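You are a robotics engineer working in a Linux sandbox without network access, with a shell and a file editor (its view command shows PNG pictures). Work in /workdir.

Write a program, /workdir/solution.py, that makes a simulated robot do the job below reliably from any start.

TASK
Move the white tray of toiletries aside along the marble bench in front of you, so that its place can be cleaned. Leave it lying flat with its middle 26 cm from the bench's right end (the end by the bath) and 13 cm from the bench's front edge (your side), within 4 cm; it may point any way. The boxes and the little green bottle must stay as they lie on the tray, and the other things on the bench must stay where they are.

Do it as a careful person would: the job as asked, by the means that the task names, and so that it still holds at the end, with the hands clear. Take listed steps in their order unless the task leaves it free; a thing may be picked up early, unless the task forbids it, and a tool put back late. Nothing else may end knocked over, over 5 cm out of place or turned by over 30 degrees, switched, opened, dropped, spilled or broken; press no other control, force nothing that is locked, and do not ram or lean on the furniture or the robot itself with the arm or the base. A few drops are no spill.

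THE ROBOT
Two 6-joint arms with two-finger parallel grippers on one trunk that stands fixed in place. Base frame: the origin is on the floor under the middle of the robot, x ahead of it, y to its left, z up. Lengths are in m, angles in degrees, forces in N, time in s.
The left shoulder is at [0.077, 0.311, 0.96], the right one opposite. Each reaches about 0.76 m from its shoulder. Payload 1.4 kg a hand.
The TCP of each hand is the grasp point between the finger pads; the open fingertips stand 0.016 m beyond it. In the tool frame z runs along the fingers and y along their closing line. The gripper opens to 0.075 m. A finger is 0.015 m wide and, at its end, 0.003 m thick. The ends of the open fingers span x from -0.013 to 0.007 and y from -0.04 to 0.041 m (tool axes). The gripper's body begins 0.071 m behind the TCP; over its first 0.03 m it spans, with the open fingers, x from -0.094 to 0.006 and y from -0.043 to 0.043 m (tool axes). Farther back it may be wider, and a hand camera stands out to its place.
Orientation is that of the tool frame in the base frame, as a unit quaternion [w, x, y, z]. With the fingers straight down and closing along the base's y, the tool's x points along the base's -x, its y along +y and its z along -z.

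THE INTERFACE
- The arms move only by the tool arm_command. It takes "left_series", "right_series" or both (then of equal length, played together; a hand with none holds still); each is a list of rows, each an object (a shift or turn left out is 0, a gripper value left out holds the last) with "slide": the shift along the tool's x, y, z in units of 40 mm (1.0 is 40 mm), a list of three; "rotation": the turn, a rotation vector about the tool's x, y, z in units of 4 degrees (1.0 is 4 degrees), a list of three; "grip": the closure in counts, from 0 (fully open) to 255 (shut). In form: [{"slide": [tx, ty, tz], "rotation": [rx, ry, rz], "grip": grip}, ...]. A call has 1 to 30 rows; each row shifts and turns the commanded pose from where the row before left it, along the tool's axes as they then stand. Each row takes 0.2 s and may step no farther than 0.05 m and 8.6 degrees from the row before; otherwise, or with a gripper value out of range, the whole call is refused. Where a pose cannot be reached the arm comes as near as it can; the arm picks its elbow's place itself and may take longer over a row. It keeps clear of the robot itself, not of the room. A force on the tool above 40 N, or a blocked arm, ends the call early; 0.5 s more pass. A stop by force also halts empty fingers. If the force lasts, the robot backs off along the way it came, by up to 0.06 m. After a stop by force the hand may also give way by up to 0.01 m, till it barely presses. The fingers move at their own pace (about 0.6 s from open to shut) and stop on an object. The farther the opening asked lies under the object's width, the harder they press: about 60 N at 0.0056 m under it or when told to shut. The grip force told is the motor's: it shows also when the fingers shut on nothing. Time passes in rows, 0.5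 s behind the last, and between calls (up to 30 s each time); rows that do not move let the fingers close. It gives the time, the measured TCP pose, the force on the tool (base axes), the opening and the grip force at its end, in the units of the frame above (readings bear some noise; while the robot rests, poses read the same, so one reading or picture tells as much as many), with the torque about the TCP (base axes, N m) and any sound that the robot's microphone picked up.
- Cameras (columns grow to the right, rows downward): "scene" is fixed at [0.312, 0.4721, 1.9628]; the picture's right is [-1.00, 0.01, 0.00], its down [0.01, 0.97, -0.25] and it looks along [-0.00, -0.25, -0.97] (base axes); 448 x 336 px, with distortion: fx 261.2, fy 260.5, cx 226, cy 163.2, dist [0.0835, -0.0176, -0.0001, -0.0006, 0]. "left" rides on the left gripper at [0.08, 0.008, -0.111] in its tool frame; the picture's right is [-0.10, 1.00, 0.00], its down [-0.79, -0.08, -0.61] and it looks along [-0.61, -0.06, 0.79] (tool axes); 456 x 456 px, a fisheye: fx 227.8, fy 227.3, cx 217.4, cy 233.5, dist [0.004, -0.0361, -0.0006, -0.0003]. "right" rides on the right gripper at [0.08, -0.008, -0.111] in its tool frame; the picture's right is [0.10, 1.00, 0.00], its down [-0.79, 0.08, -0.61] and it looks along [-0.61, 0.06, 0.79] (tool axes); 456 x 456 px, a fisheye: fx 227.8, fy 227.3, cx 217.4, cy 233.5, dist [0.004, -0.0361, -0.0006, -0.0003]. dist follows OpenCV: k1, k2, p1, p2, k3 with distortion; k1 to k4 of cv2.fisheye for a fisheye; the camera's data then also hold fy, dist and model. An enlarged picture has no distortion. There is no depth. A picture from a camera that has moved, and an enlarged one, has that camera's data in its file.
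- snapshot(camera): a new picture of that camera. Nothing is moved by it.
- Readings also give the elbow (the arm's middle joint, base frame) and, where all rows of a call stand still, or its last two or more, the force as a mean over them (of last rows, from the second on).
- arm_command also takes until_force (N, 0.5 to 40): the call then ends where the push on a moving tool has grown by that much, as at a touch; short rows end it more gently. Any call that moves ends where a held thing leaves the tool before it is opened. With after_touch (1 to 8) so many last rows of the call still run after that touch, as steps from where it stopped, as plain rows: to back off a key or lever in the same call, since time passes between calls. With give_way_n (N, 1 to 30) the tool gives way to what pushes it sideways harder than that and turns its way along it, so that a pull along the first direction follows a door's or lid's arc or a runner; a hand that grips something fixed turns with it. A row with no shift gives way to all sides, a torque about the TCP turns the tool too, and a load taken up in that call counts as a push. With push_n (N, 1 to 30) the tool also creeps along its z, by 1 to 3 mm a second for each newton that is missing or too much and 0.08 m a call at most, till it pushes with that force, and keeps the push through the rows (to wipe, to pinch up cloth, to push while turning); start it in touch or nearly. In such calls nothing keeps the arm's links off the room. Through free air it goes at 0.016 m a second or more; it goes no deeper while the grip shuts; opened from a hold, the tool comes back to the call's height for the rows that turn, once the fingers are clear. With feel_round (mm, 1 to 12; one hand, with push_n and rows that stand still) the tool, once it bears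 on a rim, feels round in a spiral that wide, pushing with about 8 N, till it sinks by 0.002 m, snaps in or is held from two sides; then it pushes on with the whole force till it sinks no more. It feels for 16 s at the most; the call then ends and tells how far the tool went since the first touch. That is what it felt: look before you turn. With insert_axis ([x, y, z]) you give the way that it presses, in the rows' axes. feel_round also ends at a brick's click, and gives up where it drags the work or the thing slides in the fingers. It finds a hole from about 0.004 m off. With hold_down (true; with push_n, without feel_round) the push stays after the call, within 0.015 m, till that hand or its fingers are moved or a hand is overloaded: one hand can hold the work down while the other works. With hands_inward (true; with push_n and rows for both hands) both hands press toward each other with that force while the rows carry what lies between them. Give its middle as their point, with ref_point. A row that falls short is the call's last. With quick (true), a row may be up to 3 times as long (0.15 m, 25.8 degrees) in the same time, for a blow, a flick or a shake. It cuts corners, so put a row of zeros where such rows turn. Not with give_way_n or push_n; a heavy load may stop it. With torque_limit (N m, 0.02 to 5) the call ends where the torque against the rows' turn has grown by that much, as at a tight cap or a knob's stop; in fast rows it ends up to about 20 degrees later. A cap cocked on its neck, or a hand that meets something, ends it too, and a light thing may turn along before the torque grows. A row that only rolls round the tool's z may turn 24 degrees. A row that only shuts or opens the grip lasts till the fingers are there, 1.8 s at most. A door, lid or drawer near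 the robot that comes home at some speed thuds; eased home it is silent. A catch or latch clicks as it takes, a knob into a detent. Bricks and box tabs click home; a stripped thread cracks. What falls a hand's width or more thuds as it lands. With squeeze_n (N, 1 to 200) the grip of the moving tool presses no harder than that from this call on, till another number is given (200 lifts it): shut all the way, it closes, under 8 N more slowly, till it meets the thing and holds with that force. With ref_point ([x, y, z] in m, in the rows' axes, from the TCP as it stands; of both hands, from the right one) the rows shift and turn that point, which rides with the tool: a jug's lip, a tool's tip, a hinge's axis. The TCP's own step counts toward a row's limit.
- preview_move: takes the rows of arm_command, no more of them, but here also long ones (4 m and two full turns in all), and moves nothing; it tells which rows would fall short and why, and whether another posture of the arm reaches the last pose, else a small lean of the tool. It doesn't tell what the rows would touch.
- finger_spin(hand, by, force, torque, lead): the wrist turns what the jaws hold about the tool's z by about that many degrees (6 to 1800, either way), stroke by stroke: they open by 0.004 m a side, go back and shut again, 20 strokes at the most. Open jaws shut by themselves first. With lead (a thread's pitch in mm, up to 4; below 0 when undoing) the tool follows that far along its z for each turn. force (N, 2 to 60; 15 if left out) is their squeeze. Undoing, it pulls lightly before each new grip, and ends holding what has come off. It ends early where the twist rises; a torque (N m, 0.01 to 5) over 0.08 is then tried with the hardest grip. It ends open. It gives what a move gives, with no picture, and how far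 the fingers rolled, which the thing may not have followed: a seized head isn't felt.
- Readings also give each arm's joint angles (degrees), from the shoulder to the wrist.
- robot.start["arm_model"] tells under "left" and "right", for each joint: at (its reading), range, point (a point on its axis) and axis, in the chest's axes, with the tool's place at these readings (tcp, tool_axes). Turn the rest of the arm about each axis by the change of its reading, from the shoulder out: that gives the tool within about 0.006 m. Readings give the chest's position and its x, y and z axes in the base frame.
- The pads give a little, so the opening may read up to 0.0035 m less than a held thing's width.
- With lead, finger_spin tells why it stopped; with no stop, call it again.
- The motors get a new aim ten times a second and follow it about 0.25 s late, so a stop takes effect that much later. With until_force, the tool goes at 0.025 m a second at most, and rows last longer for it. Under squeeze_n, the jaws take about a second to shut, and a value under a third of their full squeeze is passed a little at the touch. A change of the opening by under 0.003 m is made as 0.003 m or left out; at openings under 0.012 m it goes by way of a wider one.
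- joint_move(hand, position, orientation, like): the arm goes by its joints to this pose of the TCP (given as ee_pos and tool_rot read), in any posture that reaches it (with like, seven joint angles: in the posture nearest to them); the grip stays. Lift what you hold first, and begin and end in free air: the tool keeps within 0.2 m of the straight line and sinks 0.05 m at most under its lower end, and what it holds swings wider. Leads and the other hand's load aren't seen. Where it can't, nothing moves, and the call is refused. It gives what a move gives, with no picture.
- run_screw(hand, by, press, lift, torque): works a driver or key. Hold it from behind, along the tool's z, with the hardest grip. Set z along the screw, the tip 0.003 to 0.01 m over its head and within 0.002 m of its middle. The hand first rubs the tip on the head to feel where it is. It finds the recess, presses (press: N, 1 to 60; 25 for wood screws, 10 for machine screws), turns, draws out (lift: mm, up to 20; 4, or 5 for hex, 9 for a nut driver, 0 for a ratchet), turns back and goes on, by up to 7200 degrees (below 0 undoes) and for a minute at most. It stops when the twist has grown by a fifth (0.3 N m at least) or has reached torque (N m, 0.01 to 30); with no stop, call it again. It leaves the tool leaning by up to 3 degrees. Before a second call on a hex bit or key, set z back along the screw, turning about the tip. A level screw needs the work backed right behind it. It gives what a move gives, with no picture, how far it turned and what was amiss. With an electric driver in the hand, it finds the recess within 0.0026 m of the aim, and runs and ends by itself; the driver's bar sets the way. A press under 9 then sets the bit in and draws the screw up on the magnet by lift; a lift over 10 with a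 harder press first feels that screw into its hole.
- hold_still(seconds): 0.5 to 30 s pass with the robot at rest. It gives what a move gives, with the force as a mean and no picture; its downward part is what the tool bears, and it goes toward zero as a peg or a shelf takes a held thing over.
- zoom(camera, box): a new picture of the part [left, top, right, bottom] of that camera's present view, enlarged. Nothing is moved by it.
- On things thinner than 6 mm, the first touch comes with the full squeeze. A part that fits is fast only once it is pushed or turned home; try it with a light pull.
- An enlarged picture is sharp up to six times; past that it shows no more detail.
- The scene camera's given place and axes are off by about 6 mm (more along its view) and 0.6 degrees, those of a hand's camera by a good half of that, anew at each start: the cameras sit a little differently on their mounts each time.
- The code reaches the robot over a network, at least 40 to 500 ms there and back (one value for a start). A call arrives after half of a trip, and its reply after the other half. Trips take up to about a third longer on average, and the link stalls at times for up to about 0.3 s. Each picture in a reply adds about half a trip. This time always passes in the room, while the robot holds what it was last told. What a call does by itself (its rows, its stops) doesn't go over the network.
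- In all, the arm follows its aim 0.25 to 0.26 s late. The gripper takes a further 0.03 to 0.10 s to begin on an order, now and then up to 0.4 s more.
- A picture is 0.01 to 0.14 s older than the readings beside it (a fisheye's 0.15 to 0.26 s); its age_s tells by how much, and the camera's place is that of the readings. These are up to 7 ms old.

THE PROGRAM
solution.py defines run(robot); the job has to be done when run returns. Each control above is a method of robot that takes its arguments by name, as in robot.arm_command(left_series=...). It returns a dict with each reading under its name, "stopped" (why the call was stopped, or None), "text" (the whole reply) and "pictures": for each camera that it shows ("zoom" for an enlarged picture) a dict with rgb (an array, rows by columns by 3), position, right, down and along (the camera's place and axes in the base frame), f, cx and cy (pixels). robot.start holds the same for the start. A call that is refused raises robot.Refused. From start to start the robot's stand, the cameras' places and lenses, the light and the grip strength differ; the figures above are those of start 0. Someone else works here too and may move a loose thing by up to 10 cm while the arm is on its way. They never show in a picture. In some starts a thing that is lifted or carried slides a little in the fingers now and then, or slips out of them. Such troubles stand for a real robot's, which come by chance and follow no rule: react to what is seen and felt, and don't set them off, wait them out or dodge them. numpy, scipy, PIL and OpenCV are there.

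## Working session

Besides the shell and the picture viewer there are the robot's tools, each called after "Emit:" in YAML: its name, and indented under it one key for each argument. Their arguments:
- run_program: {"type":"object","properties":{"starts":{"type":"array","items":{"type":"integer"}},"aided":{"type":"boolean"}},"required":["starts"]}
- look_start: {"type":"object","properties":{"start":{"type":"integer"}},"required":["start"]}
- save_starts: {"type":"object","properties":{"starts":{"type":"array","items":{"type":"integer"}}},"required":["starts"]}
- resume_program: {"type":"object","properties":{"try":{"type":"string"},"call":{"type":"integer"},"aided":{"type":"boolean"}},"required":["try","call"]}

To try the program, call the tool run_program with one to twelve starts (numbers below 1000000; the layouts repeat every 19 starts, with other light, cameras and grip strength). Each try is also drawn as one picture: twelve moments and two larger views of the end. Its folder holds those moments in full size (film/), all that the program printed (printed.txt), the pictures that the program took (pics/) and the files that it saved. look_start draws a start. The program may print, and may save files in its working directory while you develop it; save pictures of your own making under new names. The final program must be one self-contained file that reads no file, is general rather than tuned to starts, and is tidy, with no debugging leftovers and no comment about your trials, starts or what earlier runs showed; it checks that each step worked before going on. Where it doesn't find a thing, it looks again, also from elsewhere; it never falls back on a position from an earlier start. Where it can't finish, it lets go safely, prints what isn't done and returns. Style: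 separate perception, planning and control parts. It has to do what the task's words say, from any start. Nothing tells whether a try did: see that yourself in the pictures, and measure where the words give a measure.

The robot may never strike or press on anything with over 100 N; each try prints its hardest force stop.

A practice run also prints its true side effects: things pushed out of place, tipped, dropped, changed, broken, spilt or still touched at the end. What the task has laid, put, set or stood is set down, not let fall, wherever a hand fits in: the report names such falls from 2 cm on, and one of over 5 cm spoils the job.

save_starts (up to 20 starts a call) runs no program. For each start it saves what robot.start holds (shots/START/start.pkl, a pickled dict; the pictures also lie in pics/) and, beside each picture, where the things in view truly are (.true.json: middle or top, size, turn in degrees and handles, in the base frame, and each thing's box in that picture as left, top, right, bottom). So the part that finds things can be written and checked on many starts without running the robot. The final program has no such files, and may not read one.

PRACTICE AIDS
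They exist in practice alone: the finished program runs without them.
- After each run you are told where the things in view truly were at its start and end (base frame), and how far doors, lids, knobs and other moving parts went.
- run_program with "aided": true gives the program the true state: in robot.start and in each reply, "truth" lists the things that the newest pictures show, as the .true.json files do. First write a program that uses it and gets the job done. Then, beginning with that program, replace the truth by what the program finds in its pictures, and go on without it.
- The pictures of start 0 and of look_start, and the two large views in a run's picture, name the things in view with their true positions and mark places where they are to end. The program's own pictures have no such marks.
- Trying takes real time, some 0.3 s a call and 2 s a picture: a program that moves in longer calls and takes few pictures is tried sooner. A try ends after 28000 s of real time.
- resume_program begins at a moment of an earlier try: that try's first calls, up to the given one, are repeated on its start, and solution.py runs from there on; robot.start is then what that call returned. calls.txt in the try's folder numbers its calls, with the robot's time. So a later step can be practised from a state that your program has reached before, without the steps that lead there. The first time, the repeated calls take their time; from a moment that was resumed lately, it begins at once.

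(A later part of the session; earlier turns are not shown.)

Emit:
run_program:
  starts: [1000,1001,1002,1003,1004,1005,1006,1007,1008,1009]

```text
start 1000: the program ran to its end; ended at 47 s after 30 calls; force stops 0; side effects: none; picture: runs/021_start1000/film.png
truly, at the start (base frame, m): amenity tray middle [0.52, 0.15, 0.808], turned -90.0 degrees; front strip top [0.528, 0.172, 0.8], turned -90.0 degrees; comb box flap middle [0.462, 0.26, 0.806], turned to 62.0 degrees (shut 0.0, open 88.0); comb box middle [0.47, 0.161, 0.808], turned -86.0 degrees; shampoo miniature middle [0.565, 0.266, 0.813], turned -90.0 degrees; dental kit box middle [0.508, 0.169, 0.813], turned -86.0 degrees; lid middle [0.587, 0.266, 0.813], turned -90.0 degrees; soap box middle [0.57, 0.226, 0.811], turned -95.0 degrees; empty soap box middle [0.687, -0.125, 0.808], turned -87.0 degrees; empty soap box flap middle [0.685, -0.092, 0.804], turned to 62.0 degrees (shut 0.0, open 88.0); shower cap box middle [0.571, 0.17, 0.811], turned -95.0 degrees
truly, at the end (base frame, m): amenity tray middle [0.526, -0.136, 0.808], turned -90.0 degrees; front strip top [0.528, 0.172, 0.8], turned -90.0 degrees; comb box middle [0.476, -0.124, 0.808], turned -86.0 degrees; dental kit box middle [0.514, -0.117, 0.813], turned -86.0 degrees; shower cap box middle [0.576, -0.115, 0.811], turned -95.0 degrees; soap box middle [0.576, -0.06, 0.811], turned -95.0 degrees; comb box flap middle [0.469, -0.025, 0.806], turned to 62.0 degrees (shut 0.0, open 88.0); dental kit box flap middle [0.507, -0.021, 0.813], turned to 0.0 degrees (shut 0.0, open 88.0); tumbler middle [0.745, -0.23, 0.846], turned -90.0 degrees; empty soap box middle [0.687, -0.125, 0.808], turned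 -87.0 degrees; soap box flap middle [0.578, -0.033, 0.811], turned to 0.0 degrees (shut 0.0, open 88.0); shampoo miniature middle [0.571, -0.016, 0.814], turned -92.0 degrees; toilet roll on the holder middle [0.523, -0.27, 0.604], turned -90.0 degrees; empty soap box flap middle [0.685, -0.092, 0.804], turned to 62.0 degrees (shut 0.0, open 88.0); measuring jug middle [0.776, -0.33, 0.873], turned 180.0 degrees; lid middle [0.594, -0.017, 0.813], turned -92.0 degrees
truly, parts that move: comb box flap turns from 0 (shut) to 88 (open) degrees: 62 at the start, 62 to 62 on the way, 62 at the end; empty soap box flap turns from 0 (shut) to 88 (open) degrees: 62 at the start, 62 to 62 on the way, 62 at the end; shower cap box flap turns from 0 (shut) to 88 (open) degrees: 0 at the start, 0 to 0 on the way, 0 at the end; shower cap box flap turns from 0 (shut) to 88 (open) degrees: 0 at the start, 0 to 0 on the way, 0 at the end; shower cap box flap turns from 0 (shut) to 88 (open) degrees: 0 at the start, 0 to 0 on the way, 0 at the end; soap box flap turns from 0 (shut) to 88 (open) degrees: 0 at the start, 0 to 0 on the way, 0 at the end; dental kit box flap turns from 0 (shut) to 88 (open) degrees: 0 at the start, 0 to 0 on the way, 0 at the end
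Done: the tray's middle lies 0.3 cm from its place.

start 1001: the program ran to its end; ended at 52 s after 30 calls; force stops 0; side effects: none; picture: runs/021_start1001/film.png
truly, at the start (base frame, m): amenity tray middle [0.52, 0.15, 0.808], turned -90.0 degrees; front strip top [0.528, 0.172, 0.8], turned -90.0 degrees; comb box flap middle [0.462, 0.26, 0.806], turned to 62.0 degrees (shut 0.0, open 88.0); comb box middle [0.47, 0.161, 0.808], turned -86.0 degrees; shampoo miniature middle [0.565, 0.266, 0.813], turned -90.0 degrees; dental kit box middle [0.508, 0.169, 0.813], turned -86.0 degrees; lid middle [0.587, 0.266, 0.813], turned -90.0 degrees; empty soap box middle [0.687, -0.125, 0.808], turned -87.0 degrees; soap box middle [0.57, 0.226, 0.811], turned -95.0 degrees; empty soap box flap middle [0.685, -0.092, 0.804], turned to 62.0 degrees (shut 0.0, open 88.0)
truly, at the end (base frame, m): amenity tray middle [0.53, -0.137, 0.808], turned -90.0 degrees; front strip top [0.528, 0.172, 0.8], turned -90.0 degrees; comb box middle [0.48, -0.125, 0.808], turned -86.0 degrees; dental kit box middle [0.518, -0.118, 0.813], turned -86.0 degrees; shower cap box middle [0.581, -0.116, 0.811], turned -95.0 degrees; soap box middle [0.58, -0.061, 0.811], turned -95.0 degrees; comb box flap middle [0.473, -0.026, 0.806], turned to 62.0 degrees (shut 0.0, open 88.0); tumbler middle [0.745, -0.23, 0.846], turned -90.0 degrees; empty soap box middle [0.687, -0.125, 0.808], turned -87.0 degrees; soap box flap middle [0.583, -0.034, 0.811], turned to 0.0 degrees (shut 0.0, open 88.0); shampoo miniature middle [0.575, -0.018, 0.814], turned -92.0 degrees; measuring jug middle [0.776, -0.33, 0.873], turned 180.0 degrees; empty soap box flap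 middle [0.685, -0.092, 0.804], turned to 62.0 degrees (shut 0.0, open 88.0); toilet roll on the holder middle [0.523, -0.27, 0.604], turned -90.0 degrees; lid middle [0.598, -0.019, 0.813], turned -92.0 degrees; shower cap box middle [0.755, -0.115, 0.808], turned -94.0 degrees
truly, parts that move: comb box flap turns from 0 (shut) to 88 (open) degrees: 62 at the start, 62 to 62 on the way, 62 at the end; empty soap box flap turns from 0 (shut) to 88 (open) degrees: 62 at the start, 62 to 62 on the way, 62 at the end; shower cap box flap turns from 0 (shut) to 88 (open) degrees: 0 at the start, 0 to 0 on the way, 0 at the end; soap box flap turns from 0 (shut) to 88 (open) degrees: 0 at the start, 0 to 0 on the way, 0 at the end
Done: the tray's middle lies 0.3 cm from its place.

start 1002: the program ran to its end; ended at 45 s after 29 calls; force stops 0; side effects: none; picture: runs/021_start1002/film.png
truly, at the start (base frame, m): amenity tray middle [0.52, 0.15, 0.808], turned -90.0 degrees; front strip top [0.528, 0.172, 0.8], turned -90.0 degrees; comb box flap middle [0.462, 0.26, 0.806], turned to 62.0 degrees (shut 0.0, open 88.0); comb box middle [0.47, 0.161, 0.808], turned -86.0 degrees; shampoo miniature middle [0.565, 0.266, 0.813], turned -90.0 degrees; dental kit box middle [0.508, 0.169, 0.813], turned -86.0 degrees; lid middle [0.587, 0.266, 0.813], turned -90.0 degrees; soap box middle [0.57, 0.226, 0.811], turned -95.0 degrees; shower cap box middle [0.571, 0.17, 0.811], turned -95.0 degrees
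truly, at the end (base frame, m): amenity tray middle [0.534, -0.134, 0.808], turned -90.0 degrees; front strip top [0.528, 0.172, 0.8], turned -90.0 degrees; comb box middle [0.484, -0.123, 0.808], turned -86.0 degrees; dental kit box middle [0.522, -0.115, 0.813], turned -85.0 degrees; shower cap box middle [0.585, -0.113, 0.811], turned -95.0 degrees; shower cap box flap middle [0.587, -0.086, 0.811], turned to 0.0 degrees (shut 0.0, open 88.0); soap box middle [0.583, -0.057, 0.811], turned -95.0 degrees; comb box flap middle [0.476, -0.023, 0.806], turned to 62.0 degrees (shut 0.0, open 88.0); tumbler middle [0.745, -0.23, 0.846], turned -90.0 degrees; empty soap box middle [0.687, -0.125, 0.808], turned -87.0 degrees; shampoo miniature middle [0.578, -0.018, 0.814], turned -92.0 degrees; toilet roll on the holder middle [0.523, -0.27, 0.604], turned -90.0 degrees; empty soap box flap middle [0.685, -0.092, 0.804], turned to 62.0 degrees (shut 0.0, open 88.0); measuring jug middle [0.776, -0.33, 0.873], turned 180.0 degrees; lid middle [0.601, -0.018, 0.813], turned -92.0 degrees; shower cap box middle [0.755, -0.115, 0.808], turned -94.0 degrees
truly, parts that move: comb box flap turns from 0 (shut) to 88 (open) degrees: 62 at the start, 62 to 62 on the way, 62 at the end; empty soap box flap turns from 0 (shut) to 88 (open) degrees: 62 at the start, 62 to 62 on the way, 62 at the end; shower cap box flap turns from 0 (shut) to 88 (open) degrees: 0 at the start, 0 to 0 on the way, 0 at the end
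Done: the tray's middle lies 0.1 cm from its place.

start 1003: the program ran to its end; ended at 49 s after 29 calls; force stops 0; side effects: none; picture: runs/021_start1003/film.png
truly, at the start (base frame, m): amenity tray middle [0.52, 0.15, 0.808], turned -90.0 degrees; front strip top [0.528, 0.172, 0.8], turned -90.0 degrees; comb box flap middle [0.462, 0.26, 0.806], turned to 62.0 degrees (shut 0.0, open 88.0); comb box middle [0.47, 0.161, 0.808], turned -86.0 degrees; shampoo miniature middle [0.565, 0.266, 0.813], turned -90.0 degrees; dental kit box middle [0.508, 0.169, 0.813], turned -86.0 degrees; empty soap box middle [0.687, -0.125, 0.808], turned -87.0 degrees; lid middle [0.587, 0.266, 0.813], turned -90.0 degrees; empty soap box flap middle [0.685, -0.092, 0.804], turned to 62.0 degrees (shut 0.0, open 88.0); soap box middle [0.57, 0.226, 0.811], turned -95.0 degrees; shower cap box middle [0.571, 0.17, 0.811], turned -95.0 degrees
truly, at the end (base frame, m): amenity tray middle [0.533, -0.133, 0.808], turned -90.0 degrees; front strip top [0.528, 0.172, 0.8], turned -90.0 degrees; comb box middle [0.482, -0.121, 0.808], turned -86.0 degrees; dental kit box middle [0.52, -0.113, 0.813], turned -86.0 degrees; shower cap box middle [0.583, -0.113, 0.811], turned -94.0 degrees; shower cap box flap middle [0.585, -0.087, 0.811], turned to 0.0 degrees (shut 0.0, open 88.0); soap box middle [0.582, -0.056, 0.811], turned -95.0 degrees; comb box flap middle [0.475, -0.022, 0.806], turned to 62.0 degrees (shut 0.0, open 88.0); tumbler middle [0.745, -0.23, 0.846], turned -90.0 degrees; empty soap box middle [0.687, -0.125, 0.808], turned -87.0 degrees; shampoo miniature middle [0.577, -0.015, 0.814], turned -93.0 degrees; empty soap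 box flap middle [0.685, -0.092, 0.804], turned to 62.0 degrees (shut 0.0, open 88.0); toilet roll on the holder middle [0.523, -0.27, 0.604], turned -90.0 degrees; measuring jug middle [0.776, -0.33, 0.873], turned 180.0 degrees; lid middle [0.6, -0.016, 0.813], turned -93.0 degrees; shower cap box middle [0.755, -0.115, 0.808], turned -94.0 degrees
truly, parts that move: comb box flap turns from 0 (shut) to 88 (open) degrees: 62 at the start, 62 to 62 on the way, 62 at the end; empty soap box flap turns from 0 (shut) to 88 (open) degrees: 62 at the start, 62 to 62 on the way, 62 at the end; shower cap box flap turns from 0 (shut) to 88 (open) degrees: 0 at the start, 0 to 0 on the way, 0 at the end
Done: the tray's middle lies 0.2 cm from its place.

start 1004: the program ran to its end; ended at 45 s after 27 calls; force stops 0; side effects: none; picture: runs/021_start1004/film.png
truly, at the start (base frame, m): amenity tray middle [0.52, 0.15, 0.808], turned -90.0 degrees; front strip top [0.528, 0.172, 0.8], turned -90.0 degrees; comb box flap middle [0.462, 0.26, 0.806], turned to 62.0 degrees (shut 0.0, open 88.0); comb box middle [0.47, 0.161, 0.808], turned -86.0 degrees; shampoo miniature middle [0.565, 0.266, 0.813], turned -90.0 degrees; dental kit box middle [0.508, 0.169, 0.813], turned -86.0 degrees; lid middle [0.587, 0.266, 0.813], turned -90.0 degrees; empty soap box middle [0.687, -0.125, 0.808], turned -87.0 degrees; empty soap box flap middle [0.685, -0.092, 0.804], turned to 62.0 degrees (shut 0.0, open 88.0); soap box middle [0.57, 0.226, 0.811], turned -95.0 degrees
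truly, at the end (base frame, m): amenity tray middle [0.535, -0.136, 0.808], turned -90.0 degrees; front strip top [0.528, 0.172, 0.8], turned -90.0 degrees; comb box middle [0.485, -0.125, 0.808], turned -86.0 degrees; dental kit box middle [0.523, -0.117, 0.813], turned -86.0 degrees; shower cap box middle [0.586, -0.116, 0.811], turned -96.0 degrees; soap box middle [0.586, -0.06, 0.811], turned -95.0 degrees; comb box flap middle [0.479, -0.025, 0.806], turned to 62.0 degrees (shut 0.0, open 88.0); tumbler middle [0.745, -0.23, 0.846], turned -90.0 degrees; empty soap box middle [0.687, -0.125, 0.808], turned -87.0 degrees; soap box flap middle [0.588, -0.033, 0.811], turned to 0.0 degrees (shut 0.0, open 88.0); shampoo miniature middle [0.581, -0.02, 0.814], turned -92.0 degrees; empty soap box flap middle [0.685, -0.092, 0.804], turned to 62.0 degrees (shut 0.0, open 88.0); toilet roll on the holder middle [0.523, -0.27, 0.604], turned -90.0 degrees; measuring jug middle [0.776, -0.33, 0.873], turned 180.0 degrees; lid middle [0.603, -0.021, 0.813], turned -92.0 degrees; shower cap box middle [0.755, -0.115, 0.808], turned -94.0 degrees
truly, parts that move: comb box flap turns from 0 (shut) to 88 (open) degrees: 62 at the start, 62 to 62 on the way, 62 at the end; empty soap box flap turns from 0 (shut) to 88 (open) degrees: 62 at the start, 62 to 62 on the way, 62 at the end; shower cap box flap turns from 0 (shut) to 88 (open) degrees: 0 at the start, 0 to 0 on the way, 0 at the end; soap box flap turns from 0 (shut) to 88 (open) degrees: 0 at the start, 0 to 0 on the way, 0 at the end
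Done: the tray's middle lies 0.3 cm from its place.

start 1005: the program ran to its end; ended at 43 s after 29 calls; force stops 0; side effects: none; picture: runs/021_start1005/film.png
truly, at the start (base frame, m): amenity tray middle [0.52, 0.15, 0.808], turned -90.0 degrees; front strip top [0.528, 0.172, 0.8], turned -90.0 degrees; comb box middle [0.47, 0.161, 0.808], turned -86.0 degrees; dental kit box middle [0.508, 0.169, 0.813], turned -86.0 degrees; shampoo miniature middle [0.565, 0.266, 0.813], turned -90.0 degrees; empty soap box flap middle [0.685, -0.092, 0.804], turned to 62.0 degrees (shut 0.0, open 88.0); empty soap box middle [0.687, -0.125, 0.808], turned -87.0 degrees; shower cap box middle [0.571, 0.17, 0.811], turned -95.0 degrees; lid middle [0.587, 0.266, 0.813], turned -90.0 degrees; soap box middle [0.57, 0.226, 0.811], turned -95.0 degrees
truly, at the end (base frame, m): amenity tray middle [0.531, -0.131, 0.808], turned -91.0 degrees; front strip top [0.528, 0.172, 0.8], turned -90.0 degrees; comb box middle [0.481, -0.118, 0.808], turned -86.0 degrees; dental kit box middle [0.519, -0.111, 0.813], turned -86.0 degrees; shower cap box middle [0.582, -0.11, 0.811], turned -96.0 degrees; soap box middle [0.581, -0.054, 0.811], turned -96.0 degrees; tumbler middle [0.745, -0.23, 0.846], turned -90.0 degrees; empty soap box middle [0.687, -0.125, 0.808], turned -87.0 degrees; shampoo miniature middle [0.577, -0.013, 0.814], turned -93.0 degrees; empty soap box flap middle [0.685, -0.092, 0.804], turned to 62.0 degrees (shut 0.0, open 88.0); toilet roll on the holder middle [0.523, -0.27, 0.604], turned -90.0 degrees; measuring jug middle [0.776, -0.33, 0.873], turned 180.0 degrees; lid middle [0.599, -0.014, 0.813], turned -93.0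 degrees; shower cap box middle [0.755, -0.115, 0.808], turned -94.0 degrees; soap wrapper middle [0.784, -0.169, 0.807], its own corners [[0.755, -0.145, 0.8], [0.754, -0.193, 0.8], [0.814, -0.194, 0.8], [0.815, -0.146, 0.8]], 70% lying open; shower cap box flap middle [0.757, -0.088, 0.808], turned to 0.0 degrees (shut 0.0, open 88.0)
truly, parts that move: empty soap box flap turns from 0 (shut) to 88 (open) degrees: 62 at the start, 62 to 62 on the way, 62 at the end; shower cap box flap turns from 0 (shut) to 88 (open) degrees: 0 at the start, 0 to 0 on the way, 0 at the end
Done: the tray's middle lies 0.0 cm from its place.

start 1006: the program ran to its end; ended at 44 s after 28 calls; force stops 0; side effects: none; picture: runs/021_start1006/film.png
truly, at the start (base frame, m): amenity tray middle [0.52, 0.15, 0.808], turned -90.0 degrees; front strip top [0.528, 0.172, 0.8], turned -90.0 degrees; comb box flap middle [0.462, 0.26, 0.806], turned to 62.0 degrees (shut 0.0, open 88.0); shampoo miniature middle [0.565, 0.266, 0.813], turned -90.0 degrees; comb box middle [0.47, 0.161, 0.808], turned -86.0 degrees; lid middle [0.587, 0.266, 0.813], turned -90.0 degrees; dental kit box middle [0.508, 0.169, 0.813], turned -86.0 degrees; soap box middle [0.57, 0.226, 0.811], turned -95.0 degrees; empty soap box middle [0.687, -0.125, 0.808], turned -87.0 degrees; empty soap box flap middle [0.685, -0.092, 0.804], turned to 62.0 degrees (shut 0.0, open 88.0)
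truly, at the end (base frame, m): amenity tray middle [0.542, -0.133, 0.808], turned -89.0 degrees; front strip top [0.528, 0.172, 0.8], turned -90.0 degrees; comb box middle [0.491, -0.123, 0.808], turned -85.0 degrees; dental kit box middle [0.529, -0.114, 0.813], turned -85.0 degrees; shower cap box middle [0.592, -0.111, 0.811], turned -94.0 degrees; soap box middle [0.59, -0.056, 0.811], turned -94.0 degrees; tumbler middle [0.745, -0.23, 0.846], turned -90.0 degrees; comb box flap middle [0.482, -0.024, 0.806], turned to 62.0 degrees (shut 0.0, open 88.0); empty soap box middle [0.687, -0.125, 0.808], turned -87.0 degrees; empty soap box flap middle [0.685, -0.092, 0.804], turned to 62.0 degrees (shut 0.0, open 88.0); shampoo miniature middle [0.584, -0.016, 0.814], turned -91.0 degrees; measuring jug middle [0.776, -0.33, 0.873], turned 180.0 degrees; lid middle [0.606, -0.016, 0.813], turned -91.0 degrees; toilet roll on the holder middle [0.523, -0.27, 0.604], turned -90.0 degrees; shower cap box middle [0.755, -0.115, 0.808], turned -94.0 degrees; soap wrapper middle [0.784, -0.169, 0.807], its own corners [[0.755, -0.145, 0.8], [0.754, -0.193, 0.8], [0.814, -0.194, 0.8], [0.815, -0.146, 0.8]], 70% lying open
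truly, parts that move: comb box flap turns from 0 (shut) to 88 (open) degrees: 62 at the start, 62 to 62 on the way, 62 at the end; empty soap box flap turns from 0 (shut) to 88 (open) degrees: 62 at the start, 62 to 62 on the way, 62 at the end; shower cap box flap turns from 0 (shut) to 88 (open) degrees: 0 at the start, 0 to 0 on the way, 0 at the end
Done: the tray's middle lies 0.4 cm from its place.

start 1007: the program ran to its end; ended at 45 s after 28 calls; force stops 0; side effects: none; picture: runs/021_start1007/film.png
truly, at the start (base frame, m): amenity tray middle [0.47, 0.15, 0.808], turned -90.0 degrees; front strip top [0.478, 0.172, 0.8], turned -90.0 degrees; comb box flap middle [0.412, 0.26, 0.806], turned to 62.0 degrees (shut 0.0, open 88.0); dental kit box flap middle [0.45, 0.264, 0.813], turned to 0.0 degrees (shut 0.0, open 88.0); shampoo miniature middle [0.515, 0.267, 0.813], turned -90.0 degrees; lid middle [0.537, 0.266, 0.813], turned -90.0 degrees; comb box middle [0.42, 0.161, 0.808], turned -86.0 degrees; soap box middle [0.52, 0.226, 0.811], turned -95.0 degrees; dental kit box middle [0.458, 0.169, 0.813], turned -86.0 degrees; empty soap box middle [0.637, -0.125, 0.808], turned -87.0 degrees; empty soap box flap middle [0.635, -0.092, 0.804], turned to 62.0 degrees (shut 0.0, open 88.0); shower cap box middle [0.521, 0.17, 0.811], turned -95.0 degrees; tumbler middle [0.695, -0.23, 0.846], turned -90.0 degrees
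truly, at the end (base frame, m): amenity tray middle [0.485, -0.129, 0.808], turned -91.0 degrees; front strip top [0.478, 0.172, 0.8], turned -90.0 degrees; comb box middle [0.435, -0.116, 0.808], turned -87.0 degrees; dental kit box middle [0.473, -0.109, 0.813], turned -86.0 degrees; shower cap box middle [0.536, -0.109, 0.811], turned -96.0 degrees; soap box middle [0.536, -0.052, 0.811], turned -96.0 degrees; comb box flap middle [0.429, -0.017, 0.806], turned to 62.0 degrees (shut 0.0, open 88.0); dental kit box flap middle [0.468, -0.013, 0.813], turned to 0.0 degrees (shut 0.0, open 88.0); tumbler middle [0.695, -0.23, 0.846], turned -90.0 degrees; empty soap box middle [0.637, -0.125, 0.808], turned -87.0 degrees; shampoo miniature middle [0.532, -0.012, 0.814], turned -93.0 degrees; empty soap box flap middle [0.635, -0.092, 0.804], turned to 62.0 degrees (shut 0.0, open 88.0); toilet roll on the holder middle [0.473, -0.27, 0.604], turned -90.0 degrees; measuring jug middle [0.726, -0.33, 0.873], turned 180.0 degrees; lid middle [0.554, -0.014, 0.813], turned -93.0 degrees; shower cap box middle [0.705, -0.115, 0.808], turned -94.0 degrees
truly, parts that move: comb box flap turns from 0 (shut) to 88 (open) degrees: 62 at the start, 62 to 62 on the way, 62 at the end; dental kit box flap turns from 0 (shut) to 88 (open) degrees: 0 at the start, 0 to 0 on the way, 0 at the end; empty soap box flap turns from 0 (shut) to 88 (open) degrees: 62 at the start, 62 to 62 on the way, 62 at the end; shower cap box flap turns from 0 (shut) to 88 (open) degrees: 0 at the start, 0 to 0 on the way, 0 at the end
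Done: the tray's middle lies 0.4 cm from its place.

start 1008: the program ran to its end; ended at 54 s after 31 calls; force stops 0; side effects: none; picture: runs/021_start1008/film.png
truly, at the start (base frame, m): amenity tray middle [0.47, 0.1, 0.808], turned -90.0 degrees; front strip top [0.478, 0.122, 0.8], turned -90.0 degrees; comb box flap middle [0.412, 0.21, 0.806], turned to 62.0 degrees (shut 0.0, open 88.0); dental kit box flap middle [0.45, 0.214, 0.813], turned to 0.0 degrees (shut 0.0, open 88.0); empty soap box middle [0.637, -0.175, 0.808], turned -87.0 degrees; empty soap box flap middle [0.635, -0.142, 0.804], turned to 62.0 degrees (shut 0.0, open 88.0); shampoo miniature middle [0.515, 0.217, 0.813], turned -90.0 degrees; comb box middle [0.42, 0.111, 0.808], turned -86.0 degrees; dental kit box middle [0.458, 0.119, 0.813], turned -86.0 degrees; lid middle [0.537, 0.216, 0.813], turned -90.0 degrees; tumbler middle [0.695, -0.28, 0.846], turned -90.0 degrees; soap box middle [0.52, 0.176, 0.811], turned -95.0 degrees; shower cap box middle [0.705, -0.165, 0.808], turned -94.0 degrees; toilet roll on the holder middle [0.473, -0.32, 0.604], turned -90.0 degrees; shower cap box middle [0.521, 0.12, 0.811], turned -95.0 degrees; shower cap box flap middle [0.707, -0.138, 0.808], turned to 0.0 degrees (shut 0.0, open 88.0)
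truly, at the end (base frame, m): amenity tray middle [0.477, -0.181, 0.808], turned -90.0 degrees; front strip top [0.478, 0.122, 0.8], turned -90.0 degrees; comb box middle [0.427, -0.17, 0.808], turned -86.0 degrees; dental kit box middle [0.465, -0.162, 0.813], turned -86.0 degrees; shower cap box middle [0.528, -0.161, 0.811], turned -95.0 degrees; soap box middle [0.527, -0.105, 0.811], turned -95.0 degrees; comb box flap middle [0.42, -0.071, 0.806], turned to 62.0 degrees (shut 0.0, open 88.0); dental kit box flap middle [0.458, -0.067, 0.813], turned to 0.0 degrees (shut 0.0, open 88.0); tumbler middle [0.695, -0.28, 0.846], turned -90.0 degrees; empty soap box middle [0.637, -0.175, 0.808], turned -87.0 degrees; shampoo miniature middle [0.523, -0.065, 0.814], turned -92.0 degrees; toilet roll on the holder middle [0.473, -0.32, 0.604], turned -90.0 degrees; empty soap box flap middle [0.635, -0.142, 0.804], turned to 62.0 degrees (shut 0.0, open 88.0); lid middle [0.545, -0.066, 0.813], turned -92.0 degrees; measuring jug middle [0.726, -0.38, 0.873], turned 180.0 degrees; shower cap box middle [0.705, -0.165, 0.808], turned -94.0 degrees
truly, parts that move: comb box flap turns from 0 (shut) to 88 (open) degrees: 62 at the start, 62 to 62 on the way, 62 at the end; dental kit box flap turns from 0 (shut) to 88 (open) degrees: 0 at the start, 0 to 0 on the way, 0 at the end; empty soap box flap turns from 0 (shut) to 88 (open) degrees: 62 at the start, 62 to 62 on the way, 62 at the end; shower cap box flap turns from 0 (shut) to 88 (open) degrees: 0 at the start, 0 to 0 on the way, 0 at the end
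Done: the tray's middle lies 0.4 cm from its place.

start 1009: the program ran to its end; ended at 52 s after 28 calls; force stops 0; side effects: none; picture: runs/021_start1009/film.png
truly, at the start (base frame, m): amenity tray middle [0.52, 0.15, 0.808], turned -90.0 degrees; front strip top [0.528, 0.172, 0.8], turned -90.0 degrees; comb box flap middle [0.462, 0.26, 0.806], turned to 62.0 degrees (shut 0.0, open 88.0); comb box middle [0.47, 0.161, 0.808], turned -86.0 degrees; dental kit box middle [0.508, 0.169, 0.813], turned -86.0 degrees; empty soap box middle [0.687, -0.125, 0.808], turned -87.0 degrees; empty soap box flap middle [0.685, -0.092, 0.804], turned to 62.0 degrees (shut 0.0, open 88.0); shampoo miniature middle [0.565, 0.266, 0.813], turned -90.0 degrees; shower cap box middle [0.571, 0.17, 0.811], turned -95.0 degrees; lid middle [0.587, 0.266, 0.813], turned -90.0 degrees
truly, at the end (base frame, m): amenity tray middle [0.53, -0.135, 0.808], turned -90.0 degrees; front strip top [0.528, 0.172, 0.8], turned -90.0 degrees; comb box middle [0.479, -0.123, 0.808], turned -86.0 degrees; dental kit box middle [0.517, -0.115, 0.813], turned -86.0 degrees; shower cap box middle [0.58, -0.114, 0.811], turned -95.0 degrees; soap box middle [0.579, -0.058, 0.811], turned -95.0 degrees; comb box flap middle [0.472, -0.024, 0.806], turned to 62.0 degrees (shut 0.0, open 88.0); tumbler middle [0.745, -0.23, 0.846], turned -90.0 degrees; empty soap box middle [0.687, -0.125, 0.808], turned -87.0 degrees; shampoo miniature middle [0.574, -0.017, 0.814], turned -92.0 degrees; toilet roll on the holder middle [0.523, -0.27, 0.604], turned -90.0 degrees; empty soap box flap middle [0.685, -0.092, 0.804], turned to 62.0 degrees (shut 0.0, open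 88.0); lid middle [0.597, -0.018, 0.813], turned -92.0 degrees; measuring jug middle [0.776, -0.33, 0.873], turned 180.0 degrees; shower cap box middle [0.755, -0.115, 0.808], turned -94.0 degrees; soap wrapper middle [0.784, -0.169, 0.807], its own corners [[0.755, -0.145, 0.8], [0.754, -0.193, 0.8], [0.814, -0.194, 0.8], [0.815, -0.146, 0.8]], 70% lying open
truly, parts that move: comb box flap turns from 0 (shut) to 88 (open) degrees: 62 at the start, 62 to 62 on the way, 62 at the end; empty soap box flap turns from 0 (shut) to 88 (open) degrees: 62 at the start, 62 to 62 on the way, 62 at the end; shower cap box flap turns from 0 (shut) to 88 (open) degrees: 0 at the start, 0 to 0 on the way, 0 at the end
Done: the tray's middle lies 0.1 cm from its place.
```

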